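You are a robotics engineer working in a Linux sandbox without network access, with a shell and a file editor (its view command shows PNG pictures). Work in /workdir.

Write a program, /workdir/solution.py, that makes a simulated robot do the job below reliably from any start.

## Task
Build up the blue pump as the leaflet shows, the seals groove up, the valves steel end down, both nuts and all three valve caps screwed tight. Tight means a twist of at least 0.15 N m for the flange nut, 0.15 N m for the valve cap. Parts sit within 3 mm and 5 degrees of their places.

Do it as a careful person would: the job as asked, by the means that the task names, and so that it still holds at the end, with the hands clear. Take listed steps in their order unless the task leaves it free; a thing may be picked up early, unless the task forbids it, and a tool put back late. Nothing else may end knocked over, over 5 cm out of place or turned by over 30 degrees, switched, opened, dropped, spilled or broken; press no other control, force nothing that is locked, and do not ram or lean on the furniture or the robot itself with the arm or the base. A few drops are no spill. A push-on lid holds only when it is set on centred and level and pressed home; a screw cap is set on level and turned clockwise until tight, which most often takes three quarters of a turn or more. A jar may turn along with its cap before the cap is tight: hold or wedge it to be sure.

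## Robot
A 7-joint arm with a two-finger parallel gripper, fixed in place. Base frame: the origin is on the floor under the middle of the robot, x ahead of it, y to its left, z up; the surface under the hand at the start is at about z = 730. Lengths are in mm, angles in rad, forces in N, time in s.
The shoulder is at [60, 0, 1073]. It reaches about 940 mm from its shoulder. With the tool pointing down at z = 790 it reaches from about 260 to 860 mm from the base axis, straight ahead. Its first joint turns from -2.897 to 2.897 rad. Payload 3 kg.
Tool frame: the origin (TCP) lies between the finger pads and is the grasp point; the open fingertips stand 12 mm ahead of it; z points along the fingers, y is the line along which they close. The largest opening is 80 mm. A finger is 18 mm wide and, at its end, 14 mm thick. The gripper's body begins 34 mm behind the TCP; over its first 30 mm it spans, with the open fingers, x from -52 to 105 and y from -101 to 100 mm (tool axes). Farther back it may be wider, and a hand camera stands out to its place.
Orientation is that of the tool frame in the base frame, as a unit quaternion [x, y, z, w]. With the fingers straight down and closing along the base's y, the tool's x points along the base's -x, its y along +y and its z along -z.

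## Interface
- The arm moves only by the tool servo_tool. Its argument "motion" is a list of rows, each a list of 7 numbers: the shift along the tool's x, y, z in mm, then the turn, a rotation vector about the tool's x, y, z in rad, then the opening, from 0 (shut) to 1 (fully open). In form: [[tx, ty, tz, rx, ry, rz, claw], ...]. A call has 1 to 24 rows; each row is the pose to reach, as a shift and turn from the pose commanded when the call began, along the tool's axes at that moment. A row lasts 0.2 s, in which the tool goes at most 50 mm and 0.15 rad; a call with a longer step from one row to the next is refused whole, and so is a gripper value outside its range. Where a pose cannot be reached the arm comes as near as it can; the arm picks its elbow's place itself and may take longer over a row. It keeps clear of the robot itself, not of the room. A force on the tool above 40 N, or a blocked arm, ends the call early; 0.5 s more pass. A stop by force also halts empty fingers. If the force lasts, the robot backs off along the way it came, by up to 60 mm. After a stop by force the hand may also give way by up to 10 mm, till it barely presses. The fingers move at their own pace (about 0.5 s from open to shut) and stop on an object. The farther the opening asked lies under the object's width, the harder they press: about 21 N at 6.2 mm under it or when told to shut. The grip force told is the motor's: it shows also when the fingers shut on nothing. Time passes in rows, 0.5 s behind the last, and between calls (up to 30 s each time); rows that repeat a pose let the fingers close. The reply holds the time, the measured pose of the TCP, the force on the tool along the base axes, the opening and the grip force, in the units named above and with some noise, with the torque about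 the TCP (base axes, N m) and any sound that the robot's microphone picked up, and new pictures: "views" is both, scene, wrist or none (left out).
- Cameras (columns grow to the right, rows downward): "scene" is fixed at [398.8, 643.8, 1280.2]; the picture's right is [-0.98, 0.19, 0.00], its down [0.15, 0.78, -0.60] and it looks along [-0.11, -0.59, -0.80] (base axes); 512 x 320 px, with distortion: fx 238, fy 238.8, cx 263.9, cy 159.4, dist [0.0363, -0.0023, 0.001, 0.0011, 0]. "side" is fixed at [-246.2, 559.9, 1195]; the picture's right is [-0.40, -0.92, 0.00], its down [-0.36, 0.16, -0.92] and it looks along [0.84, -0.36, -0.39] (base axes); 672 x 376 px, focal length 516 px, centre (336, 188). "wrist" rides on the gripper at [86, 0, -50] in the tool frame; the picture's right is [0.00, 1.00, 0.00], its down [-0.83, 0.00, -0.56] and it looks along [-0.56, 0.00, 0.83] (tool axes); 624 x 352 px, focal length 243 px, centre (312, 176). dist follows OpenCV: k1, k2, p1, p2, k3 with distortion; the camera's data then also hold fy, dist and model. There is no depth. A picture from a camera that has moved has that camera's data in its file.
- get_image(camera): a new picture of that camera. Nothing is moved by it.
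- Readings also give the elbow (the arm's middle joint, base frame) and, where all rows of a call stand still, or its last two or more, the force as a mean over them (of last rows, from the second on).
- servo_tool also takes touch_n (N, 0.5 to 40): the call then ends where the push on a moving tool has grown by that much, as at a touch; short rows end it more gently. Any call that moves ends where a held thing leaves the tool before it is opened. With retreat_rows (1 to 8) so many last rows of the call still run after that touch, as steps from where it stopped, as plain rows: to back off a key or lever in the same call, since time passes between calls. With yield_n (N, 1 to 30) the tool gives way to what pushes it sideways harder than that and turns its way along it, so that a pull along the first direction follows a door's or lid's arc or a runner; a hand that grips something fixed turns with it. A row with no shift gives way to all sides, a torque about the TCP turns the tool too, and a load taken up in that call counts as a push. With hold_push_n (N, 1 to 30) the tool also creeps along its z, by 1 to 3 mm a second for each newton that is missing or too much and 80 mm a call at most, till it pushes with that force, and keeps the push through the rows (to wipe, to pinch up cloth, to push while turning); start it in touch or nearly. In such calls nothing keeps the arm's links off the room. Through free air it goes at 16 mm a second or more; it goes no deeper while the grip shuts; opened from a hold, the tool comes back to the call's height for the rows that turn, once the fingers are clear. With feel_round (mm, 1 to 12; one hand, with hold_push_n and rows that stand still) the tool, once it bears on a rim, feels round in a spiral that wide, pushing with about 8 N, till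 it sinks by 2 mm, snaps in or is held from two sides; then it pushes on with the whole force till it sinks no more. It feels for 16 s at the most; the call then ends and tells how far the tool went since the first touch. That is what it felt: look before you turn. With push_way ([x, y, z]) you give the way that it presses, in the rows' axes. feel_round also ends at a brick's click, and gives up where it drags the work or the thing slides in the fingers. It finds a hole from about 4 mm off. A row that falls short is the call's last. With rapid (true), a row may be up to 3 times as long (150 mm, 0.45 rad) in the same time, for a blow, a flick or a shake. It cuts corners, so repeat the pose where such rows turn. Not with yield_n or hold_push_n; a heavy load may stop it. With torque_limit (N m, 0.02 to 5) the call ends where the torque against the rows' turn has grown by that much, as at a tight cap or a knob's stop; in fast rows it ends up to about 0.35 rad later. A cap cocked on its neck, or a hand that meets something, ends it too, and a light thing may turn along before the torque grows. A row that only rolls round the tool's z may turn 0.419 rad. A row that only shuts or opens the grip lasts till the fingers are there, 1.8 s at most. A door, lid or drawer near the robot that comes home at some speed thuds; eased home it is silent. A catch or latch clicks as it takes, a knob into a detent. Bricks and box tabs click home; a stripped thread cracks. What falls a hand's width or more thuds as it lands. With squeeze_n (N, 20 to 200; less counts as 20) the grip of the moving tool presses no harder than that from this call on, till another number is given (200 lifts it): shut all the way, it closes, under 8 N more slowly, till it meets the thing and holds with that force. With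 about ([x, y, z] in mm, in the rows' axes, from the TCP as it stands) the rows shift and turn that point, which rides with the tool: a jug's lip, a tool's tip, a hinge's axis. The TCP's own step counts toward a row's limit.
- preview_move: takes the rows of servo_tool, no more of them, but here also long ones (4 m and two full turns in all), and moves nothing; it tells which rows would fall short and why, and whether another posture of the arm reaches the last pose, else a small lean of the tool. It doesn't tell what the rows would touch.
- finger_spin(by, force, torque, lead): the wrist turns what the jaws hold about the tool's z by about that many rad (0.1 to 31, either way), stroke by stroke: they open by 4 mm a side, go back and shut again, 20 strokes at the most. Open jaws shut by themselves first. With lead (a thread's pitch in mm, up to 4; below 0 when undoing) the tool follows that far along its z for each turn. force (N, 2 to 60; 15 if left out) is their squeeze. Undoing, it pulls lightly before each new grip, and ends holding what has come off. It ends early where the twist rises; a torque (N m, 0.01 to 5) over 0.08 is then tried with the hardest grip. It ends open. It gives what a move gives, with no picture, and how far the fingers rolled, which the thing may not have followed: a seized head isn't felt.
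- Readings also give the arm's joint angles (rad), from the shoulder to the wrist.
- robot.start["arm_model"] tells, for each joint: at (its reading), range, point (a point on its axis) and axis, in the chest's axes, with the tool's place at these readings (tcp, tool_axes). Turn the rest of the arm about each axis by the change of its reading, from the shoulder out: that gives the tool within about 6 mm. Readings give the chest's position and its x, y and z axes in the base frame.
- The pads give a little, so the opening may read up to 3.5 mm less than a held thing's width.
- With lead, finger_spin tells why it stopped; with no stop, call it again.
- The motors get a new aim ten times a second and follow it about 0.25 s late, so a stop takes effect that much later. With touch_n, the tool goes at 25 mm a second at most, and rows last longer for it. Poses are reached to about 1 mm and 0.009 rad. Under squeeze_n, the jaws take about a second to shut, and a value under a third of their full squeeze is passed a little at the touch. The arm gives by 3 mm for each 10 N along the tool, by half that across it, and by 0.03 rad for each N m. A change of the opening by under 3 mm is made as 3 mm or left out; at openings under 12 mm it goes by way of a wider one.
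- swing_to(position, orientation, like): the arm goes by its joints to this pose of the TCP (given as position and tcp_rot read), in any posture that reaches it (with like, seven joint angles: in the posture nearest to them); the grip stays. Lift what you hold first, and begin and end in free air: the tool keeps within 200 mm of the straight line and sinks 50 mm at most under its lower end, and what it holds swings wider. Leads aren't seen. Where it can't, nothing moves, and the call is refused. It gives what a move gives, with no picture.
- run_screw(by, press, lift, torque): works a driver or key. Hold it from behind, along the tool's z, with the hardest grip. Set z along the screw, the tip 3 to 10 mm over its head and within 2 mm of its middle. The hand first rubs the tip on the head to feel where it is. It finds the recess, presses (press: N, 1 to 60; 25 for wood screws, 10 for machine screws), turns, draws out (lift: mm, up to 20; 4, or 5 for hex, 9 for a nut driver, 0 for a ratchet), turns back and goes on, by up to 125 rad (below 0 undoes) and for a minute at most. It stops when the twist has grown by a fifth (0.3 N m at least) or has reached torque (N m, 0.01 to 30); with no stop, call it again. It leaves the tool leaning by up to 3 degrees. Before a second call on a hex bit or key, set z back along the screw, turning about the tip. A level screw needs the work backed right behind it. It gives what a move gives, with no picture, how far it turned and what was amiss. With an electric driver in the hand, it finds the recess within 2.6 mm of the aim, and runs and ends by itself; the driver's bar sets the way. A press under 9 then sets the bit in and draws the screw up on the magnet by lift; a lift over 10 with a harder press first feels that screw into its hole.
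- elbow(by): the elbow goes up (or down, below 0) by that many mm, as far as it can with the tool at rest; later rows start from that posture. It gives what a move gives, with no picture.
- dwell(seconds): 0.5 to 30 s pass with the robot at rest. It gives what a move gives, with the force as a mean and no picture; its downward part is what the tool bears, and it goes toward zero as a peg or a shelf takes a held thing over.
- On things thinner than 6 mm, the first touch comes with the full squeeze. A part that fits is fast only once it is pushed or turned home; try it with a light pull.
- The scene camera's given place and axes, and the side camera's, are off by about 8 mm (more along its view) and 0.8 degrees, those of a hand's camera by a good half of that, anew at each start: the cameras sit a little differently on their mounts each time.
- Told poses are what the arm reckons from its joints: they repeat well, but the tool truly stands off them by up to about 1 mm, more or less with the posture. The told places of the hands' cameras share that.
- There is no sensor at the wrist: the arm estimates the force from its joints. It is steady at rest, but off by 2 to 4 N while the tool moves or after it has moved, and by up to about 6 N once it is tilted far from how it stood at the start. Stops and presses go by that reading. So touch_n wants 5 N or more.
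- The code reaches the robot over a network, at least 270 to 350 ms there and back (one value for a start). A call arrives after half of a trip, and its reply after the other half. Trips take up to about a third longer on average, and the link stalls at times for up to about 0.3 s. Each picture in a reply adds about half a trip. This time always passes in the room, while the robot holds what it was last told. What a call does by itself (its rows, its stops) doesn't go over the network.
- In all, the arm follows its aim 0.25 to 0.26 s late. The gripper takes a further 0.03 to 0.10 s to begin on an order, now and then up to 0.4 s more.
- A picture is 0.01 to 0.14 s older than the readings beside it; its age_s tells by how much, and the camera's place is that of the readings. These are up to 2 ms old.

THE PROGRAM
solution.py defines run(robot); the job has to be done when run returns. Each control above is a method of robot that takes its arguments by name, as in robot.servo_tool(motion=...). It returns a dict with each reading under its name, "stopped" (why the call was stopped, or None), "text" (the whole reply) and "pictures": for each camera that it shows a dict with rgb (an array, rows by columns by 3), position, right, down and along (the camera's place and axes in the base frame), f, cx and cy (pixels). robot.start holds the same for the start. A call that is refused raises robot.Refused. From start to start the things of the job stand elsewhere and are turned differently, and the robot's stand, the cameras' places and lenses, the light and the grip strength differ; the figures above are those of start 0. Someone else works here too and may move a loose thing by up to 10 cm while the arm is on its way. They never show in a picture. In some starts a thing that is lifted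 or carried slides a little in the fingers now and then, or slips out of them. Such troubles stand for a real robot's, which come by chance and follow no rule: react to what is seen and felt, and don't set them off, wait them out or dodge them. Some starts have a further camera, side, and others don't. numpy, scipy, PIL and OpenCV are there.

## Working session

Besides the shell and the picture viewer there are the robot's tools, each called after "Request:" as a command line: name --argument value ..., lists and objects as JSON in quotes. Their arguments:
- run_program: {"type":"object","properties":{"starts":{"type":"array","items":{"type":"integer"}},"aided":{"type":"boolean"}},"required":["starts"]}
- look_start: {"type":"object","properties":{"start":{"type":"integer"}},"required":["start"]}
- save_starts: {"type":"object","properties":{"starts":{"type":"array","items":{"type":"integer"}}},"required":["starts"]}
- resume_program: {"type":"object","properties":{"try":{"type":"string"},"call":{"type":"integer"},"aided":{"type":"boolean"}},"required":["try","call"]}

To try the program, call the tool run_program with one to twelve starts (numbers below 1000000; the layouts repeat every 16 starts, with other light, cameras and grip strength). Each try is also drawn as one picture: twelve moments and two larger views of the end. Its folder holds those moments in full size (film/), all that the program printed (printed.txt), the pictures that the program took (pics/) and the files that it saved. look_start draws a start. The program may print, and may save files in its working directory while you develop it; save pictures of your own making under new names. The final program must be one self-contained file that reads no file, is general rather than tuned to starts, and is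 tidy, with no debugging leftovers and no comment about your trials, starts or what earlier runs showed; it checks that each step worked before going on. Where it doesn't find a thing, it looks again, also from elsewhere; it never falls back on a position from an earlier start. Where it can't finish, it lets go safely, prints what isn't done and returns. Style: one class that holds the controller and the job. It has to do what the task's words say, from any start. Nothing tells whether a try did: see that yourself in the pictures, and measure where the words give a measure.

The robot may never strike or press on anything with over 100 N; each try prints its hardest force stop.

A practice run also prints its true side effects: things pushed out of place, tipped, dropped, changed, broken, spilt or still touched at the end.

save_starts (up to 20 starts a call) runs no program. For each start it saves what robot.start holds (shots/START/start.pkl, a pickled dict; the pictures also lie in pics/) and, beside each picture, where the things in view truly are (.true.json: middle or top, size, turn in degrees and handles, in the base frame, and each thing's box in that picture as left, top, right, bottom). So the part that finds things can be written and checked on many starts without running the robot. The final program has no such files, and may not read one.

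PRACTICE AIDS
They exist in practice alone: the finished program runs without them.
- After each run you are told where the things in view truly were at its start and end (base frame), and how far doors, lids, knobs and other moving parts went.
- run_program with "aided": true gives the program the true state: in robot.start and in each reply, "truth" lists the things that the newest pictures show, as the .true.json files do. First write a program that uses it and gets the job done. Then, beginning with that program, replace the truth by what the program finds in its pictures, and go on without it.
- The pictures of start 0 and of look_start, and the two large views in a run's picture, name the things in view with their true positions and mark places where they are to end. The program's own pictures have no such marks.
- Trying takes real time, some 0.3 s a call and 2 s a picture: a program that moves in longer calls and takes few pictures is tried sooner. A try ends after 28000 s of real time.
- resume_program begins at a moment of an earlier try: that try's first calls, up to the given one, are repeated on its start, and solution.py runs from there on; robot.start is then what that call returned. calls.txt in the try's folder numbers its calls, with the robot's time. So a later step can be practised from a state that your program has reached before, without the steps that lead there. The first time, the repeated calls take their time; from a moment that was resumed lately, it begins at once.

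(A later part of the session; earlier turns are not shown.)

View /workdir/v/a.png

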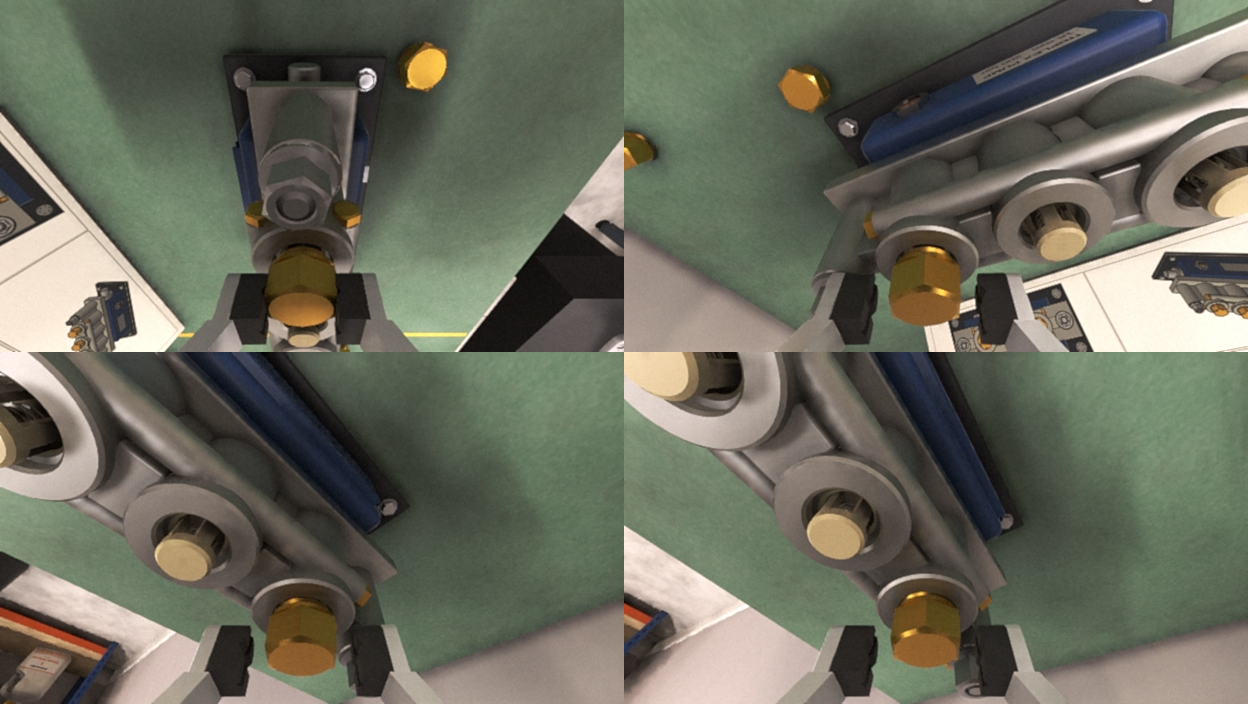

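```bash
cd /workdir && ls && cat mk.sh && wc -l src/*.py && cat src/a_head.py src/b_arm.py
```

```text
__pycache__
cl.py
crops.py
devlog.py
exp.py
fit0.py
geo.py
last.py
lib0.py
lib1.py
mk.sh
mkdev.py
mkds.py
mkih.py
mkmaps.py
mont.py
o.sh
pics
rp.py
rs.py
runs
shots
solution.py
src
src_v1
st.py
start0
t1.py
t10.py
t11.py
t12.py
t13.py
t14.py
t15.py
t16.py
t17.py
t18.py
t19.py
t2.py
t20.py
t21.py
t22.py
t23.py
t3.py
t4.py
t5.py
t6.py
t7.py
t8.py
t9.py
v
x
cd /workdir && cat src/a_head.py src/b_arm.py src/c_cam.py src/d_see.py src/e_plan.py src/f_job.py src/dev.py > solution.py && python3 -m py_compile solution.py
  236 src/a_head.py
  110 src/b_arm.py
  250 src/c_cam.py
  241 src/d_see.py
   69 src/dev.py
  125 src/e_plan.py
  295 src/f_job.py
   19 src/z_tmp.py
 1345 total
"""Builds up the blue triplex pump: dowels, retainers, seals, head, nuts, valves and caps."""
import math
from types import SimpleNamespace

import cv2
import numpy as np
from scipy import ndimage
from scipy.spatial.transform import Rotation

# Lengths in mm, angles in rad. Heights are in the base frame.
BENCH = 730.0
PLATE = BENCH + 64               # the pump's face, which carries the plungers and the studs
PLUNGER_TOP = PLATE + 28
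STUD_TOP = PLATE + 63
HEAD_HEIGHT = 49.0
HEAD_TOP = PLATE + HEAD_HEIGHT
VALVE_FOOT = 5.5                 # how high the valve's steel end reaches
PLUNGERS = (-50.0, 0.0, 50.0)    # places along the pump, from its middle
STUDS = (-92.0, 92.0)
TRAVEL = STUD_TOP + 48           # the TCP's height on the way, clear of the studs
FINGERTIP = 12.0                 # how far the fingertips stand ahead of the TCP
SHOULDER = np.array([60.0, 0.0, 1073.0])
UP = np.array([0.0, 0.0, 1.0])
LEVEL = np.zeros(3)
MOUNT_SLACK = np.array([8, 8, 12, 0.015, 0.015, 0.015, 0.004])    # how far the hand camera's data may be off


def kind_of_part(name, rings, bore, flats, grip, looks):
    """`rings` gives radius and height from the foot to the top. `grip` gives the TCP's height above the foot and
    the opening that the jaws read when they hold it. `looks` gives, against the mat, the ranges of the lightness
    and the warmth of its rim and of the lightness of its middle."""
    return SimpleNamespace(name=name, rings=rings, radius=rings[0][0], height=rings[-1][1], bore=bore, flats=flats,
                           grip_height=grip[0], grip_width=grip[1], looks=np.array(looks))


DOWEL = kind_of_part('dowel', ((7.5, 0), (7.5, 12)), 5.3, 0, (14, 14), ((-0.7, 0.4), (-0.1, 0.4), (-3, -0.5)))
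RETAINER = kind_of_part('retainer', ((16, 0), (16, 10)), 9.3, 0, (14, 31), ((-0.3, 2), (0.2, 2), (-3, -0.2)))
SEAL = kind_of_part('seal', ((14, 0), (14, 8)), 9.25, 0, (13.5, 26), ((-3, -0.7), (-0.1, 0.4), (-3, -0.2)))
NUT = kind_of_part('nut', ((12, 0), (12, 2.5), (9, 14)), 5, 17, (17, 16.2), ((-0.2, 0.7), (-0.1, 0.2), (-3, -0.5)))
VALVE = kind_of_part('valve', ((8, 0), (7.9, 24)), 0, 0, (27, 14.6), ((0.55, 2), (0.15, 0.55), (0.5, 2)))
CAP = kind_of_part('cap', ((13, 0), (13, 19)), 0, 24, (20, 23.2), ((-0.3, 2), (0.6, 2), (-0.3, 2)))
HEAD = kind_of_part('head', ((27, 0), (27, HEAD_HEIGHT)), 0, 0, (41, 47.2), ())
JET = kind_of_part('stray jet', ((7, 0), (9, 7), (9, 13), (6, 20)), 0, 0, (0, 0), ((-0.3, 2), (0.6, 2), (-0.5, 2)))
UNKNOWN = kind_of_part('unknown thing', ((17, 0), (17, 26)), 0, 0, (0, 0), ())


def leaflet_step(kind, places, rim, release, seat, probe=0.0, push=8):
    """The part's foot meets `rim` where it is off its place, is let go at `release` and ends at `seat`.
    The fingertips, `probe` apart, then press on its top with the force `push`."""
    return SimpleNamespace(kind=kind, places=places, rim=rim, release=release, seat=seat, probe=probe, push=push)


STEPS = (leaflet_step(DOWEL, STUDS, STUD_TOP, PLATE + 22, PLATE, 12),
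         leaflet_step(RETAINER, PLUNGERS, PLUNGER_TOP, PLATE + 10, PLATE, 20.5),
         leaflet_step(SEAL, PLUNGERS, PLUNGER_TOP, PLATE + 13, PLATE + RETAINER.height, 20.5, 13),
         leaflet_step(HEAD, (0.0,), STUD_TOP, PLATE, PLATE, 28, 15),
         leaflet_step(NUT, STUDS, STUD_TOP, STUD_TOP - 9, HEAD_TOP, 12),
         leaflet_step(VALVE, PLUNGERS, HEAD_TOP - 7, HEAD_TOP - 13, HEAD_TOP - 16),
         leaflet_step(CAP, PLUNGERS, HEAD_TOP + 8, HEAD_TOP - 4, HEAD_TOP - 4.5))
THREAD_PITCH = 1.5
TIGHT = 0.3                      # N m
SEARCH = ((0, 0), (1.3, 0), (-1.3, 0), (2.6, 0), (-2.6, 0), (0, 1), (0, -1), (3.9, 0), (-3.9, 0))    # tool x, y


def turn(vector):
    return Rotation.from_rotvec(vector).as_matrix()


def heading(angle):
    return np.array([math.cos(angle), math.sin(angle), 0.0])


def bearing(position):
    """The direction in which the arm points to reach a place."""
    return math.atan2(position[1] - SHOULDER[1], position[0] - SHOULDER[0])


def wrap(angle):
    return (angle + math.pi) % (2 * math.pi) - math.pi


def at_height(position, z):
    return np.array([position[0], position[1], z], float)


def ramp(value, low, high):
    return np.clip((value - low) / (high - low), 0, 1)


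def blur(image, sigma):
    """A wide Gaussian blur, worked out at a quarter of the size."""
    small = cv2.resize(image, None, fx=0.25, fy=0.25, interpolation=cv2.INTER_AREA)
    return cv2.resize(cv2.GaussianBlur(small, (0, 0), sigma / 4), image.shape[1::-1])


def disc(radius):
    size = 2 * round(radius) + 1
    return cv2.getStructuringElement(cv2.MORPH_ELLIPSE, (size, size))


def box(half_x, half_y, low, high):
    return np.array([(x, y, z) for x in (-half_x, half_x) for y in (-half_y, half_y) for z in (low, high)], float)


def post(y, radius, low, high):
    return np.vstack([arc((0, y, z), radius, 10)[:, :3] for z in (low, high)])


def tool_axes(yaw, lean=LEVEL):
    """Fingers down and the hand camera looking toward `yaw`; `lean` rolls and pitches the hand from there."""
    return turn(yaw * UP) @ turn(lean) @ np.diag([-1.0, 1.0, -1.0])


def pitched(angle):
    """The lean that lifts the hand camera and tips its view down, toward the vertical."""
    return np.array([0.0, angle, 0.0])


def stretch(position, axes):
    """The distance from the shoulder to the wrist at this pose; 719 with the arm straight."""
    last_joint = position - 207 * axes[:, 2] - SHOULDER
    axial = last_joint @ axes[:, 2]
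    return math.hypot(math.sqrt(last_joint @ last_joint - axial ** 2) - 88, axial)


def wrist_points(position, axes):
    """Points on the underside of the wrist and the forearm at this pose."""
    last_joint = position - 207 * axes[:, 2]
    aside = np.cross(axes[:, 2], SHOULDER - last_joint)
    aside /= np.linalg.norm(aside)
    wrist = last_joint + 88 * np.cross(aside, axes[:, 2])
    inward = (SHOULDER - wrist) / np.linalg.norm(SHOULDER - wrist)
    a, b = np.meshgrid(np.arange(-120, 121, 12), np.arange(-36, 160, 12))
    return wrist + a.reshape(-1, 1) * aside + b.reshape(-1, 1) * inward - 58 * UP


def hand_points(opening):
    """Points on the fingers, the gripper's body, its camera and the wrist, in the tool frame."""
    def sheet(xs, ys, zs, spacing=6):
        spans = [np.linspace(*span, 1 + math.ceil((span[1] - span[0]) / spacing)) for span in (xs, ys, zs)]
        return np.stack(np.meshgrid(*spans), -1).reshape(-1, 3)

    finger = np.vstack([sheet((-9, 9), (opening / 2, opening / 2 + thick), (z, z), 5)
                        for thick, z in ((14, 12), (18, 2), (22, -8), (26, -18))])
    return np.vstack([
        finger, finger * [1, -1, 1], sheet((-22, 22), (-102, 102), (-34, -34)),
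        sheet((-32, 32), (-60, 60), (-45, -45), 8), sheet((-26, 26), (-102, 102), (-115, -55), 30),
        sheet((-52, -30), (-15, 15), (-43, -43)), sheet((76, 110), (-15, 15), (-45, -45)),
        sheet((-52, 110), (-15, 15), (-84, -72), 15), *[arc((0, 0, z), 50, 16)[:, :3] for z in (-120, -170, -220)]])


def segment(a, b, count):
    """Points and tangents along a straight edge."""
    a, b = np.array(a, float), np.array(b, float)
    along = (np.arange(count)[:, None] + 0.5) / count
    return np.hstack([a + (b - a) * along, np.tile((b - a) / np.linalg.norm(b - a), (count, 1))])


def arc(centre, radius, count, middle=0.0, sweep=2 * math.pi):
    """Points and tangents along a level arc."""
    a = middle + sweep * ((np.arange(count) + 0.5) / count - 0.5)
    x, y, zero = np.cos(a), np.sin(a), np.zeros(count)
    return np.hstack([np.array(centre) + radius * np.stack([x, y, zero], 1), np.stack([-y, x, zero], 1)])


def flanks(centre, radius, low, high, count, eye):
    """The two outline edges of an upright cylinder, as seen from `eye`."""
    toward = eye[:2] - centre
    facing = math.atan2(toward[1], toward[0])
    aside = math.acos(min(1.0, radius / np.linalg.norm(toward)))
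    feet = [centre + radius * heading(facing + side)[:2] for side in (-aside, aside)]
    return np.vstack([segment((*foot, low), (*foot, high), count) for foot in feet])


def slab(half_x, half_y, low, high, eye, spacing=5.0):
    """The outline of a flat box: its lower edges on the sides that face `eye`, else its upper ones."""
    corners = [(half_x, -half_y), (half_x, half_y), (-half_x, half_y), (-half_x, -half_y)]
    facing = [eye[0] > half_x, eye[1] > half_y, eye[0] < -half_x, eye[1] < -half_y]
    edges = []
    for a, b, near in zip(corners, corners[1:] + corners[:1], facing):
        z = low if near else high
        edges.append(segment((*a, z), (*b, z), int(math.dist(a, b) / spacing)))
    return np.vstack(edges)


def unhidden(edges, eye, half_x, half_y, z):
    """Drops the edge points that a level rectangle at height z hides from `eye`."""
    share = (z - edges[:, 2]) / (eye[2] - edges[:, 2])
    crossing = edges[:, :2] + share[:, None] * (eye[:2] - edges[:, :2])
    return edges[(share <= 0) | (abs(crossing[:, 0]) > half_x) | (abs(crossing[:, 1]) > half_y)]


def pump_edges(eye):
    """Edges of the bare pump; x across it, y along it, z above the bench."""
    base = unhidden(unhidden(slab(52, 112, 2, 6.7, eye), eye, 27, 109, 58), eye, 39, 88, 37)
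    plungers = [arc((0, y, 90.6), 9, 24) for y in PLUNGERS]
    studs = [flanks(np.array([0, y]), 4.8, 71, 121, 10, eye) for y in STUDS]
    return np.vstack([base, slab(24.15, 106.1, 51.6, 63.9, eye), *plungers, *studs])


def head_edges(eye):
    """Edges on top of the head, in the same axes."""
    bosses = [arc((0, y, HEAD_HEIGHT), radius, 24) for y in PLUNGERS for radius in (20, 12)]
    ears = [arc((0, y, HEAD_HEIGHT), radius, 16) for y in STUDS for radius in (12.5, 5.4)]
    return np.vstack(bosses + ears)


def hexagon(flats, z):
    corners = [(*(flats / math.sqrt(3) * heading(k * math.pi / 3))[:2], z) for k in range(7)]
    return np.vstack([segment(a, b, 7)[1:-1] for a, b in zip(corners, corners[1:])])


def part_edges(kind, eye):
    """Edges of an upright small part, from the middle of its foot."""
    top, facing = kind.rings[-1][0], math.atan2(eye[1], eye[0])
    edges = [hexagon(kind.flats, kind.height - 1.2) if kind.flats else arc((0, 0, kind.height - 0.6), top, 28)]
    if kind is not CAP:
        edges.append(arc((0, 0, VALVE_FOOT if kind is VALVE else 0.7), kind.radius, 14, facing, 2.8))
    if kind.bore:
        edges.append(arc((0, 0, kind.height - 0.4), kind.bore, 20))
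    if not kind.flats and np.hypot(*eye[:2]) > 0.3 * eye[2]:
        edges.append(flanks(np.zeros(2), kind.radius, kind.height / 4, kind.height - 1, 3, eye))
    return np.vstack(edges)


def pump_solids():
    """Convex bodies that make up the bare pump."""
    return [box(52, 112, 0, 7), box(40, 92, 0, 48), box(25, 107, 0, 64), box(12, 122, 0, 45),
            *[post(y, 9.5, 64, 92) for y in PLUNGERS], *[post(y, 5.5, 64, 127) for y in STUDS]]


def head_solids(foot):
    return [box(25, 77, foot, foot + HEAD_HEIGHT), *[post(y, 13.5, foot, foot + HEAD_HEIGHT) for y in STUDS],
            box(9, 92, foot, foot + HEAD_HEIGHT)]


class PumpBuilder:
    """Moves the arm, reads the pictures and does the job."""

    def __init__(self, robot):
        self.robot = robot
        self.note(robot.start)
        self.opening = self.width
        self.mount = np.zeros(7)     # the hand camera's error: shift, turn, focal length
        self.pump = None             # middle of the pump's foot
        self.back = None             # direction from the bench's front to its back
        self.mat = None              # colour of the mat
        self.bench = None            # grid over the bench, for the three maps that follow
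        self.tape = None             # where the yellow lines run
        self.bare = None             # where nothing big stands on the mat
        self.fixed = None            # how tall the big things are
        self.things = []             # the loose things on the bench
        self.surveys = 0
        self.failed = []             # grips that did not work
        self.to_do = [(step, along) for step in STEPS for along in step.places]
        self.held = None
        self.head_on = False

    # ------------------------------------------------------------------ arm

    def note(self, reply):
        """Keeps the readings of a reply. Yaw is unwrapped to the range that the last joint allows."""
        self.stopped = reply.get('stopped') or ('out of reach' if 'out of reach' in reply.get('text', '') else '')
        self.position = np.array(reply['position'], float)
        self.axes = Rotation.from_quat(reply['tcp_rot']).as_matrix()
        self.width = reply['gripper_width']
        self.squeeze = reply['grasp_force']
        self.force = np.array(reply['wrist_force'], float)
        pointing = self.axes[:, 2]
        tip = np.cross(-UP, pointing)
        tip *= math.acos(np.clip(-pointing[2], -1, 1)) / max(np.linalg.norm(tip), 1e-9)
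        looking = -(turn(-tip) @ self.axes)[:, 0]
        self.yaw = self.unwrap(math.atan2(looking[1], looking[0]), self.position)
        self.lean = tip @ turn(self.yaw * UP)
        return reply

    @staticmethod
    def unwrap(yaw, position):
        middle = bearing(position) + 0.79
        return middle + wrap(yaw - middle)

    def rows(self, poses, origin):
        """Poses in the base frame as rows of a call that begins at the pose `origin`."""
        position, axes = origin
        return [[*map(float, axes.T @ (p - position)), *map(float, Rotation.from_matrix(axes.T @ r).as_rotvec()),
                 float(np.clip(self.opening / 80, 0, 1))] for p, r in poses]

    def follow(self, poses, **options):
        """Runs through the poses. Tells whether it got to the last one without a stop."""
        origin = self.position, self.axes
        for first in range(0, len(poses), 20):
            chunk = poses[first:first + 20]
            self.note(self.robot.servo_tool(motion=self.rows(chunk, origin), views='none', **options))
            if self.stopped:
                return False
            origin = chunk[-1]
        return True

    @staticmethod
    def line(start, end, step):
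        """Poses between two stations, each given as position, yaw and lean."""
        (p0, yaw0, lean0), (p1, yaw1, lean1) = start, end
        swing = abs(yaw1 - yaw0) + np.linalg.norm(lean1 - lean0)
        count = max(1, math.ceil(np.linalg.norm(p1 - p0) / step), math.ceil(swing / 0.135))
        return [(p0 + (p1 - p0) * t, tool_axes(yaw0 + (yaw1 - yaw0) * t, lean0 + (lean1 - lean0) * t))
                for t in np.arange(1, count + 1) / count]

    def go(self, position, yaw, lean=LEVEL, step=45.0, **options):
        """A straight move. It carries on where the robot stops it for a grip that has gone slack."""
        end = np.array(position, float), self.unwrap(yaw, position), lean
        for _ in range(8):
            self.follow(self.line((self.position, self.yaw, self.lean), end, step), **options)
            if 'left the tool' not in self.stopped:
                break
        return not self.stopped

    def to_height(self, z, step, **options):
        return self.go(at_height(self.position, z), self.yaw, self.lean, step, **options)

    def lower(self, z, push=7):
        """Goes down to this height, or onto what is in the way. A touch counts once it repeats."""
        for _ in range(6):
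            before = self.position[2]
            self.to_height(z, 2, touch_n=push)
            DBG('   lower', self.position[2] - z, bool(self.stopped), self.force)
            if not z + 1 < self.position[2] < before - 1:
                return

    def settle(self, position, yaw, lean=LEVEL, tolerance=0.45):
        """Works off the small error that a move leaves."""
        axes = tool_axes(yaw, lean)
        for _ in range(5):
            off = position - self.position
            twist = Rotation.from_matrix(axes @ self.axes.T).as_rotvec()
            if np.linalg.norm(off[:2]) < tolerance and abs(off[2]) < 0.8 and np.linalg.norm(twist) < 0.009:
                return
            gain = min(0.7, 30 / np.linalg.norm(off), 0.1 / max(np.linalg.norm(twist), 1e-9))
            self.follow([(self.position + gain * off, turn(gain * twist) @ self.axes)])

    def stay(self, rows, **options):
        return self.follow([(self.position, self.axes)] * rows, **options)

    def jaws(self, opening):
        self.opening = opening
        self.stay(3)
```

```bash
cd /workdir && cat src/c_cam.py src/d_see.py
```

```text
    # -------------------------------------------------------------- cameras

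    def snap(self):
        """A picture from the hand camera, taken at rest."""
        picture = self.robot.get_image(camera='wrist')['pictures']['wrist']
        left, _, right = np.linalg.svd(np.stack([picture[k] for k in ('right', 'down', 'along')], 1))
        view = SimpleNamespace(
            rgb=np.asarray(picture['rgb']), eye=np.array(picture['position'], float), axes=left @ right,
            f=picture['f'], centre=np.array([picture['cx'], picture['cy']]) - 0.5)
        view.clear = self.finger_mask(view)
        return view

    def camera(self, view, mount=None):
        """The camera's true place and its 3 x 4 projection matrix."""
        mount = self.mount if mount is None else mount
        eye = view.eye + view.axes @ mount[:3]
        f = view.f * (1 + mount[6])
        lens = np.array([[f, 0, view.centre[0]], [0, f, view.centre[1]], [0, 0, 1]])
        matrix = lens @ (view.axes @ turn(mount[3:6])).T
        return eye, np.hstack([matrix, -matrix @ eye[:, None]])

    def project(self, view, points, mount=None):
        matrix = self.camera(view, mount)[1]
        image = points @ matrix[:, :3].T + matrix[:, 3]
        return image[..., :2] / np.maximum(image[..., 2:], 1.0)

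    def finger_mask(self, view):
        """1 where the fingers do not cover the picture."""
        mask = np.ones(view.rgb.shape[:2], np.uint8)
        slack = 1.5 if self.mount.any() else 8.0
        for side in (-1, 1):
            corners = [(x, side * (self.width / 2 + y), z)
                       for x in (-10 - slack, 10 + slack)
                       for y, z in ((-slack, 12 + slack), (15 + slack, 12 + slack), (28 + slack, -18),
                                    (-slack, -40), (30 + slack, -40))]
            pixels = self.project(view, self.position + np.array(corners) @ self.axes.T)
            cv2.fillConvexPoly(mask, cv2.convexHull(np.round(pixels).astype(np.int32)), 0)
        return mask

    def grid(self, centre, half_across, half_along, cell, back=None):
        """A level grid round `centre`: rows run toward the bench's back, columns to its left."""
        back = heading(self.back if back is None else back)
        left = np.cross(UP, back)
        rows, columns = round(half_across / cell), round(half_along / cell)
        return SimpleNamespace(origin=at_height(centre, 0) - cell * (rows * back + columns * left), cell=cell,
                               down=cell * back, right=cell * left, shape=(2 * rows + 1, 2 * columns + 1))

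    @staticmethod
    def place_of(grid, row, column):
        return grid.origin + row * grid.down + column * grid.right

    @staticmethod
    def cell_of(grid, points):
        offset = (points - grid.origin) / grid.cell ** 2
        return offset @ grid.down, offset @ grid.right

    def homography(self, view, grid, z):
        plane = np.vstack([np.stack([grid.right, grid.down, grid.origin + z * UP], 1), [0, 0, 1]])
        return self.camera(view)[1] @ plane

    def flatten(self, view, image, grid, z):
        """Lays an image of this view onto the grid at height z."""
        return cv2.warpPerspective(image, self.homography(view, grid, z), grid.shape[::-1],
                                   flags=cv2.INTER_LINEAR | cv2.WARP_INVERSE_MAP)

    @staticmethod
    def nearest_edges(view, pixels, normals, reach):
        """How far along its normal each pixel has to go to lie on an edge, and whether there is one."""
        if not hasattr(view, 'smooth'):
            view.smooth = cv2.GaussianBlur(view.rgb.astype(np.float32), (0, 0), 0.6)
        steps = np.arange(-reach - 1, reach + 1.01, 0.25)
        profile = 0
        for aside in (-1, 0, 1):
            spots = (pixels + aside * normals[:, ::-1] * [1, -1])[:, None] + normals[:, None] * steps[:, None]
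            spots = spots.astype(np.float32)
            profile = profile + cv2.remap(view.smooth, spots[..., 0], spots[..., 1], cv2.INTER_CUBIC) / 3
        slope = np.linalg.norm(profile[:, 4:] - profile[:, :-4], axis=2)
        before, here, after, steps = slope[:, :-2], slope[:, 1:-1], slope[:, 2:], steps[3:-3]
        merit = np.where((here >= after) & (here > before), np.sqrt(here) * np.exp(-2 * (steps / reach) ** 2), 0)
        best = np.arange(len(pixels)), merit.argmax(1)
        fine = (before[best] - after[best]) / (2 * (before[best] - 2 * here[best] + after[best]) - 1e-9)
        found = (merit[best] > 0) & (here[best] > 1.5 + 0.04 * profile.mean((1, 2)))
        return steps[best[1]] + 0.25 * np.clip(fine, -1, 1), found

    def fit(self, views, edges, pose, slack, reaches, mount_slack=None):
        """Moves a model till its edges lie on those in the views.

        `edges(eye)` gives the model's edges in its own frame. `pose` is x, y, z, tip about x and y, and yaw;
        `slack` tells how far each may be off (0 holds it). With `mount_slack` the camera is calibrated too.
        Returns the pose and the share of the edge points in sight that were matched.
        """
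        start = np.concatenate([pose, self.mount])
        slack = np.concatenate([slack, np.zeros(7) if mount_slack is None else mount_slack])
        free = np.flatnonzero(slack)
        values, share = start.copy(), 0.0

        def axes_of(v):
            return turn([v[3], v[4], 0]) @ turn(v[5] * UP)

        def pixels_of(v, view, points):
            return self.project(view, v[:3] + points @ axes_of(v).T, v[6:])

        for reach in reaches:
            matches, in_sight = [], 0
            for view in views:
                model = edges((self.camera(view, values[6:])[0] - values[:3]) @ axes_of(values))
                pixels = pixels_of(values, view, model[:, :3])
                inside = np.all((pixels > 4) & (pixels < np.array(view.clear.shape[::-1]) - 5), 1)
                inside[inside] = view.clear[tuple(np.round(pixels[inside]).astype(int).T[::-1])] > 0
                if not inside.any():
                    continue
                model, pixels = model[inside], pixels[inside]
                tangents = pixels_of(values, view, model[:, :3] + 0.1 * model[:, 3:]) - pixels
                normals = tangents[:, ::-1] * [1, -1] / np.linalg.norm(tangents, axis=1, keepdims=True)
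                offsets, found = self.nearest_edges(view, pixels, normals, reach)
                matches.append((view, model[found, :3], (pixels + normals * offsets[:, None])[found], normals[found]))
                in_sight += len(model)

            def misfit(v):
                return np.concatenate([((pixels_of(v, view, points) - goal) * normal).sum(1)
                                       for view, points, goal, normal in matches])

            if sum(len(match[1]) for match in matches) < 8:
                return start[:6], 0.0
            error = misfit(values)
            slopes = np.stack([(misfit(values + 1e-3 * slack[k] * np.eye(13)[k]) - error) / 1e-3 for k in free], 1)
            drift = (values - start)[free] / slack[free]
            change = np.zeros(len(free))
            for _ in range(12):
                weight = 1 / (1 + ((error + slopes @ change) / (0.2 * reach)) ** 2) ** 2
                change = np.linalg.solve(slopes.T @ (slopes * weight[:, None]) + np.eye(len(free)),
                                         -slopes.T @ (weight * error) - drift)
            values[free] += change * slack[free]
            share = np.sum(abs(error + slopes @ change) < 0.8) / in_sight
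        self.mount = values[6:]
        return values[:6], share

    # ----------------------------------------------------------------- pump

    def pump_guesses(self):
        """Places in the scene camera's picture with something blue amid green, the likeliest first."""
        picture = self.robot.get_image(camera='scene')['pictures']['scene']
        cell = 4.0
        x, y = np.meshgrid(np.arange(-100, 950, cell), np.arange(-850, 850, cell), indexing='ij')
        points = np.stack([x, y, np.full_like(x, BENCH + 25)], -1).reshape(-1, 3) - picture['position']
        points = points @ np.stack([picture[k] for k in ('right', 'down', 'along')], 1)
        points[:, 2] = np.maximum(points[:, 2], 0.4 * np.linalg.norm(points[:, :2], axis=1))
        lens = np.array([[picture['f'], 0, picture['cx']], [0, picture.get('fy', picture['f']), picture['cy']],
                         [0, 0, 1]], float)
        pixels = cv2.projectPoints(points, LEVEL, LEVEL, lens, np.array(picture.get('dist', [0.0] * 5), float))[0]
        flat = cv2.remap(np.asarray(picture['rgb']), pixels.reshape(*x.shape, 2).astype(np.float32), None,
                         cv2.INTER_LINEAR)
        red, green, blue = cv2.split(np.log(cv2.GaussianBlur(flat.astype(np.float32), (0, 0), 0.7) + 6))
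        bluish = ramp(blue - red, 0.15, 0.45) * ramp(blue - green, 0.03, 0.18)
        greenish = ((green - red > 0.05) & (green - blue > 0.05)).astype(np.float32)
        merit = cv2.GaussianBlur(bluish, (0, 0), 45 / cell) * cv2.GaussianBlur(greenish, (0, 0), 70 / cell) ** 2
        merit[abs(np.hypot(x - SHOULDER[0], y) - 540) > 220] = 0
        guesses = []
        for _ in range(5):
            best = np.unravel_index(merit.argmax(), merit.shape)
            guesses.append(np.array([x[best], y[best], BENCH]))
            merit[np.hypot(x - x[best], y - y[best]) < 170] = -1
        return guesses

    def spot_pump(self, view, near):
        """The pose of the best match for a pale plate between two blue flanks."""
        grid = self.grid(near, 260, 260, 2.5, back=0.0)
        flat = self.flatten(view, view.rgb, grid, PLATE - 4).astype(np.float32)
        red, green, blue = cv2.split(np.log(cv2.GaussianBlur(flat, (0, 0), 0.7) + 6))
        light, bluish = (red + green + blue) / 3, ramp(blue - red, 0, 0.4)
        greenish = ramp(green - (red + blue) / 2, 0, 0.2)
        x, y = np.meshgrid(*[np.arange(-130, 131, grid.cell)] * 2, indexing='ij')
        best = (-np.inf,)
        for yaw in np.radians(np.arange(-90, 90, 3)):
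            across, along = abs(x * math.cos(yaw) + y * math.sin(yaw)), abs(y * math.cos(yaw) - x * math.sin(yaw))
            top, sides, ends = [(zone / zone.sum()).astype(np.float32) for zone in (
                (across < 23) & (along < 106), (abs(across - 31) < 5) & (along < 75),
                (across < 23) & (abs(along - 117) < 8))]
            merit = (cv2.filter2D(np.minimum(light, 5.0), -1, top - 0.7 * sides - 0.3 * ends)
                     + cv2.filter2D(bluish, -1, 1.5 * sides - top) - cv2.filter2D(greenish, -1, top + 0.5 * sides))
            cell = np.unravel_index(merit.argmax(), merit.shape)
            if merit[cell] > best[0]:
                best = merit[cell], np.array([*self.place_of(grid, *cell)[:2], BENCH, 0, 0, yaw])
        return best[1]

    def on_bench(self, across, along, z):
        """A point given from the pump's middle: toward the bench's back, and to its left."""
        return at_height(self.pump + across * heading(self.back) + along * heading(self.back + math.pi / 2), z)

    def set_pump(self, pose):
        self.pump = pose[:3]
        self.back = wrap(pose[5] if heading(pose[5]) @ self.pump > 0 else pose[5] + math.pi)

    def look_from(self, position, yaw, pitch=0.0):
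        twist = np.clip(self.unwrap(yaw, position) - bearing(position), -1.8, 2.85)
        self.go(position, bearing(position) + twist, pitched(pitch))
        return self.snap()

    def calibrate(self, views, pose):
        """Fits the pump's pose and the camera's mount, taking the views in one by one. Starts over from
        other guesses of the mount till the edges match."""
        chance = np.random.default_rng(0)
        best = 0.0, pose, self.mount
        for attempt in range(15):
            self.mount = 0.6 * min(attempt, 1) * MOUNT_SLACK * chance.normal(size=7)
            fitted = pose
            for count in range(1, len(views) + 1):
                fitted, share = self.fit(views[:count], pump_edges, fitted, [15, 15, 0, 0, 0, 0.05], (9, 6, 4, 3),
                                         MOUNT_SLACK)
            if share > best[0]:
                best = share, fitted, self.mount
            if attempt >= 2 and best[0] > 0.7:
                break
        share, pose, self.mount = best
        DBG('calib', attempt, pose, share, self.mount)
        if share < 0.55:
            raise RuntimeError('the hand camera could not be calibrated on the pump')
        return pose

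    def find_pump(self):
        """Finds the pump and, on its edges, calibrates the hand camera."""
        self.opening = 0.0
        for guess in self.pump_guesses():
            yaw = bearing(guess)
            self.mount = np.zeros(7)
            view = self.look_from(at_height(guess - 70 * heading(yaw), 1050), yaw, 0.3)
            pose, _ = self.fit([view], pump_edges, self.spot_pump(view, guess), [20, 20, 20, 0, 0, 0.1], (5, 3))
            pose, share = self.fit([view], pump_edges, pose, [9, 9, 9, 0.02, 0.02, 0.05], (3, 2))
            DBG('guess', guess, pose, share)
            if share > 0.5:
                break
        else:
            raise RuntimeError('the pump was not found')
        pose[2:5] = BENCH, 0, 0
        self.set_pump(pose)
        views = [view]
        for turned, across, z, pitch in ((0, -40, 960, 0.4), (-0.9, 0, 930, 0.1), (0.9, 0, 930, 0.1),
                                         (1.57, 0, 940, 0.4), (2.4, 0, 930, 0.1), (3.14, 10, 940, 0.3)):
            views.append(self.look_from(self.on_bench(across, 0, z), self.back + turned, pitch))
        pose = self.calibrate(views, pose)
        self.set_pump(pose)
        self.opening = 70.0
        for turned, along, z in ((3.14, 0, 885), (1.57, 50, 885), (1.57, 50, 848), (1.57, 0, 885), (0, 0, 885),
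                                 (-1.57, 0, 885), (-1.57, -50, 848), (-1.57, -50, 885)):
            views.append(self.look_from(self.on_bench(0, along, z), self.back + turned))
        pose, share = self.fit(views[1:], pump_edges, pose, [5, 5, 0, 0, 0, 0.02], (4, 3, 2, 2, 2), MOUNT_SLACK)
        self.set_pump(pose)
        DBG('calib', pose, share, self.mount)
        return views

    # ---------------------------------------------------------------- bench

    @staticmethod
    def tones(view):
        """Lightness, greenness and warmth of each pixel."""
        red, green, blue = cv2.split(np.log(cv2.GaussianBlur(view.rgb.astype(np.float32), (0, 0), 0.7) + 6))
        return cv2.merge([(red + green + blue) / 3, green - (red + blue) / 2, red - blue])

    def learn_mat(self, views):
        """Takes the mat's colour from round the pump."""
        grid = self.grid(self.pump, 150, 220, 4.0)
        tones = np.concatenate([self.flatten(view, self.tones(view), grid, BENCH)
                                [self.flatten(view, view.clear, grid, BENCH) > 0] for view in views])
        self.mat = np.median(tones[tones[:, 1] > 0.06], 0)

    def contrast(self, view):
        """Gives the view `tone`, the colour against that of the mat near by, and `solid`: 1 where it is no mat."""
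        if hasattr(view, 'solid'):
            return
        tones = self.tones(view)
        greenish = (abs(tones[..., 1] - self.mat[1] - 0.02) < 0.08) & (abs(tones[..., 2] - self.mat[2]) < 0.16)
        weight = greenish = cv2.erode(greenish.astype(np.float32), disc(1)) * view.clear
        mat = tones.copy()
        mat[..., 1:] = self.mat[1:]
        for sigma in (16, 9):
            mat = (blur(tones * weight[..., None], sigma) + 0.02 * mat) / (blur(weight, sigma)[..., None] + 0.02)
            unlike = np.linalg.norm((tones - mat) / np.float32([0.33, 0.065, 0.15]), axis=2)
            weight = greenish * cv2.erode((unlike < 1).astype(np.float32), disc(1))
        view.tone, view.solid = tones - mat, ramp(unlike, 0.8, 1.5).astype(np.float32)

    def built_solids(self):
        """The pump as far as it is built."""
        on_top = head_solids(PLATE - BENCH) + [box(14, 105, HEAD_TOP - BENCH, STUD_TOP - BENCH)]
        return pump_solids() + (on_top if self.head_on else [])

    def cover(self, view, solids, place, yaw):
        """Takes what these bodies hide out of the view's `open` area."""
        for solid in solids:
            pixels = self.project(view, at_height(place, BENCH) + solid @ turn(yaw * UP).T)
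            hull = cv2.convexHull(np.round(np.clip(pixels, -9000, 9000)).astype(np.int32))
            cv2.fillConvexPoly(view.open, hull, 0)
            cv2.polylines(view.open, [hull], True, 0, 4)

    def merged(self, views, image, grid, z):
        """The mean of `image(view)` over the views that see a cell, and the count of these views."""
        total, count = 0, 0
        for view in views:
            seen = self.flatten(view, view.open, grid, z)
            total, count = total + seen * self.flatten(view, image(view), grid, z), count + seen
        return total / np.maximum(count, 0.5), count

    def learn_tape(self, views):
        """Finds the yellow lines on the mat."""
        yellow, _ = self.merged(views, lambda view: np.float32(view.tone[..., 2] > 0.4), self.bench, BENCH)
        lines = cv2.morphologyEx(np.uint8(yellow > 0.6), cv2.MORPH_CLOSE, np.ones((25, 1)))
        lines = cv2.morphologyEx(lines, cv2.MORPH_OPEN, np.ones((130, 1)))
        self.tape = cv2.dilate(lines, np.ones((81, 3))).astype(np.float32)

    def uncover(self, view):
        """Gives the view `open`: 1 where it can tell whether something lies on the bench."""
        self.contrast(view)
        view.open = view.clear.astype(np.float32)
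        self.cover(view, self.built_solids(), self.pump, self.back)

    def hide_tape(self, view):
        tape = cv2.warpPerspective(self.tape, self.homography(view, self.bench, BENCH), view.open.shape[::-1])
        view.open[(tape > 0.1) & (view.tone[..., 2] > 0.05) & (view.tone[..., 0] > -0.1)] = 0

    def find_head(self, views, grid):
        """The head, if these views show it: pale rings 49 mm above the bench."""
        pale, _ = self.merged(views, lambda view: np.clip(view.tone[..., 0], -0.5, 0.6) * view.solid
                              - ramp(view.tone[..., 2], 0.25, 0.5), grid, BENCH + HEAD_HEIGHT)
        x, y = np.meshgrid(*[np.arange(-120, 121, grid.cell)] * 2, indexing='ij')
        guesses = []
        for turned in np.radians(np.arange(-90, 90, 4)):
            across, along = x * math.cos(turned) + y * math.sin(turned), y * math.cos(turned) - x * math.sin(turned)
            boss, ear = [np.min([np.hypot(across, along - at) for at in ats], 0) for ats in (PLUNGERS, STUDS)]
            rings, holes, around = [zone / zone.sum() for zone in (
                (abs(boss - 16) < 4) | (abs(ear - 9) < 3.5), ear < 4.5,
                (abs(boss - 30) < 5) & (abs(across) > 25) | (abs(ear - 19) < 5) & (abs(along) > 78))]
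            merit = cv2.filter2D(pale, -1, np.float32(rings - 0.3 * holes - 0.7 * around))
            cell = np.unravel_index(merit.argmax(), merit.shape)
            guesses.append((merit[cell], [*self.place_of(grid, *cell)[:2], BENCH, 0, 0, self.back + turned]))
        for merit, guess in sorted(guesses, reverse=True)[:8]:
            pose, share = self.fit(views, head_edges, guess, [5, 5, 0, 0, 0, 0.06], (4, 3, 2))
            DBG('head', merit, pose, share)
            if share > 0.55:
                return SimpleNamespace(kind=HEAD, place=pose[:3], yaw=pose[5])
        return None

    def blobs(self, views, grid):
        """Places where all views agree that something small stands on the mat."""
        solid, count = self.merged(views, lambda view: view.solid, grid, BENCH + 3)
        known = np.float32(count > 0.5)
        solid = ramp(solid, 0.55, 0.9) * known
        reach = np.hypot(*np.meshgrid(*[np.arange(-12, 13) * grid.cell] * 2))
        merit = 0
        for radius in (7.5, 10, 13, 16):
            inner, outer = [cv2.filter2D(solid, -1, np.float32(zone / zone.sum()))
                            / np.maximum(cv2.filter2D(known, -1, np.float32(zone / zone.sum())), 0.4)
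                            for zone in (reach < radius, abs(reach - radius - 4.5) < 2.5)]
            merit = np.maximum(merit, inner - 1.2 * outer)
        peaks = (merit > 0.45) & (merit == cv2.dilate(merit, disc(16 / grid.cell)))
        return [self.place_of(grid, *cell) + BENCH * UP for cell in np.argwhere(peaks)]

    def outline_match(self, views, place, kind):
        """How many square mm of blob an upright part of this kind explains, and where it stands best."""
        grid, play = self.grid(place, 64, 64, 1.0), 6
        rings = np.vstack([arc(place + z * UP, radius + 0.8, 20)[:, :3] for radius, z in kind.rings])
        gain = 0
        for view in views:
            eye = self.camera(view)[0]
            shadow = eye + (rings - eye) * ((eye[2] - BENCH) / (eye[2] - rings[:, 2:]))
            corners = np.stack(self.cell_of(grid, shadow)[::-1], 1) - play
            outline = np.zeros(np.array(grid.shape) - 2 * play, np.uint8)
            cv2.fillConvexPoly(outline, cv2.convexHull(np.int32(corners * 16)), 255, cv2.LINE_8, 4)
            signed = self.flatten(view, (2 * view.solid - 1) * view.open, grid, BENCH)
            gain = gain + cv2.matchTemplate(signed, np.float32(outline) / 255, cv2.TM_CCORR) / len(views)
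        row, column = np.unravel_index(gain.argmax(), gain.shape)
        return gain[row, column], place + (row - play) * grid.down + (column - play) * grid.right

    def sample(self, view, image, points):
        pixels = self.project(view, points).astype(np.float32)
        return cv2.remap(image, pixels[None], None, cv2.INTER_LINEAR)[0]

    def top_tone(self, views, place, kind, radius):
        ring = arc(place + kind.height * UP, radius, 16)[:, :3]
        return np.median([self.sample(view, view.tone, ring).mean(0) for view in views], 0)

    def witnesses(self, views, place):
        """The views that show this place best."""
        ring = np.vstack([arc(place + z * UP, 10, 8)[:, :3] for z in (0, 16)])
        rated = [(np.mean(self.sample(view, view.open, ring)), math.dist(view.eye, place), view) for view in views]
        rated = [(seen - distance / 1000, view) for seen, distance, view in rated
                 if seen > 0.45 and math.dist(view.eye[:2], place[:2]) < 1.5 * (view.eye[2] - BENCH)]
        return [view for _, view in sorted(rated, key=lambda pair: -pair[0])[:8]]

    def edge_strength(self, view, points, tangents):
        """From 0 to 1: how sharply the picture changes across these bits of edge."""
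        if not hasattr(view, 'slopes'):
            logs = np.log(cv2.GaussianBlur(view.rgb.astype(np.float32), (0, 0), 0.7) + 8)
            view.slopes = [cv2.Sobel(logs, -1, dx, 1 - dx, scale=0.125) for dx in (1, 0)]
        pixels = self.project(view, points)
        way = self.project(view, points + 0.1 * tangents) - pixels
        way /= np.linalg.norm(way, axis=-1, keepdims=True) + 1e-9
        gx, gy, clear = [cv2.remap(image, pixels.astype(np.float32), None, cv2.INTER_LINEAR)
                         for image in (*view.slopes, view.clear)]
        across = np.linalg.norm(gx * way[..., 1:] - gy * way[..., :1], axis=-1)
        along = np.linalg.norm(gx * way[..., :1] + gy * way[..., 1:], axis=-1)
        slope = np.maximum(across - along, 0)
        return clear * slope / (slope + 0.08), clear

    def pin(self, views, kind, place, play, yaw=None):
        """The exact place of an upright small part that stands within `play` of `place`, its yaw, and how well
        its edges match."""
        steps = np.arange(-play, play + 0.1, 0.5)
        shifts = np.array([(x, y, 0) for x in steps for y in steps])
        best = -1,
        for yaw in np.arange(6) * math.pi / 18 if kind.flats else [0.0]:
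            axes, total, count = turn(yaw * UP), 0, 1e-6
            for view in views:
                edges = part_edges(kind, (view.eye - place) @ axes)
                strength, clear = self.edge_strength(view, place + shifts[:, None] + edges[:, :3] @ axes.T,
                                                     edges[:, 3:] @ axes.T)
                total, count = total + strength.sum(1), count + np.maximum(clear.sum(1), len(edges) / 2)
            merit = total / count
            if merit.max() > best[0]:
                best = merit.max(), [*(place + shifts[merit.argmax()]), 0, 0, yaw]
        pose, share = self.fit(views, lambda eye: part_edges(kind, eye), best[1],
                               [1, 1, 0, 0, 0, 0.1 * bool(kind.flats)], (1.5, 1.5))
        return pose[:3], pose[5], best[0], share

    def identify(self, views, place):
        """What stands at this place, going by its outline, its edges and its colours."""
        thing = SimpleNamespace(kind=UNKNOWN, place=place, yaw=0.0, score=1.42)
        views = self.witnesses(views, place)
        matches = [(*self.outline_match(views, place, kind), kind)
                   for kind in (DOWEL, RETAINER, SEAL, NUT, VALVE, CAP, JET)] if views else []
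        most = max([gain for gain, _, _ in matches] + [100])
        for gain, spot, kind in matches:
            if gain < 0.75 * most:
                continue
            spot, yaw, _, share = self.pin(views[:4], kind, spot, 3) if kind is not JET else (spot, 0, 0, 0.55)
            rim = self.top_tone(views, spot, kind, (kind.rings[-1][0] + kind.bore) / 2)
            looks = np.array([rim[0], rim[2], self.top_tone(views, spot, kind, 2)[0]])
            score = gain / most + share - 2 * abs(looks - np.clip(looks, *kind.looks.T)).sum()
            if score > thing.score:
                thing = SimpleNamespace(kind=kind, place=spot, yaw=yaw, score=score)
        return thing

    @staticmethod
    def side_shadows(big, across, along):
        """The wedges beside the leaflet that it hides from the camera but does not fill."""
        front = across[(big * (across[:, None] > 100)).argmax(0)]
        middle = abs(along) < 100
        slope, offset = np.polyfit(along[middle], front[middle], 1)
        behind = across[:, None] - slope * along - offset
        off_the_edge = along[abs(front - slope * along - offset) > 5]
        ends = off_the_edge[off_the_edge < 0].max(initial=-999), off_the_edge[off_the_edge > 0].min(initial=999)
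        if not 300 < ends[1] - ends[0] < 600:
            return np.zeros(big.shape, bool)
        aside = np.maximum(ends[0] - along - slope * behind, along + slope * behind - ends[1])
        return (aside > 2) & (aside < np.minimum(behind + 8, 70)) & (across[:, None] < 290)

    def map_bench(self, views):
        """Maps the big things round the work: a wall, leaflets that lean back, and low things at the side."""
        solid, count = self.merged(views, lambda view: view.solid, self.bench, BENCH + 3)
        across, along = [(np.arange(size) - size // 2) * self.bench.cell for size in self.bench.shape]
        taken = np.uint8(np.where(count > 0.5, solid > 0.8, across[:, None] > 150))
        big = taken * cv2.dilate(cv2.morphologyEx(taken, cv2.MORPH_OPEN, disc(10)), disc(4))
        heights, upright = np.float32(100 * big), big * ~self.side_shadows(big, across, along)
        rising = 0
        for row in np.flatnonzero(across > 100):
            heights[row] = rising = upright[row] * (rising + 1.9 * self.bench.cell)
        off_the_bench = (across < 0) & (big[:, abs(along) < 200].mean(1) > 0.8)
        heights[across < across[off_the_bench].max(initial=-999) + 14] = 0
        heights[:, big[abs(across + 50) < 150].mean(0) > 0.95] = 1000
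        self.fixed, self.bare = heights, 1 - big

    def missing(self, kind):
        return sum(step.kind is kind for step, _ in self.to_do)

    def read_bench(self, views):
        """Lists the loose things that these views show and maps the rest."""
        for view in views:
            self.uncover(view)
        if self.tape is None:
            self.learn_tape(views)
        head = None if self.head_on else self.find_head(views, self.bench)
        for view in views:
            self.hide_tape(view)
            if head:
                self.cover(view, head_solids(0), head.place, head.yaw)
        self.map_bench(views)
        things = sorted((self.identify(views, place) for place in self.blobs(views, self.bench)),
                        key=lambda thing: -thing.score)
        for step in STEPS:
            for surplus in [thing for thing in things if thing.kind is step.kind][self.missing(step.kind):]:
                surplus.kind = UNKNOWN
        self.things = things + [head] * bool(head)
        DBG(THINGS(self))
```

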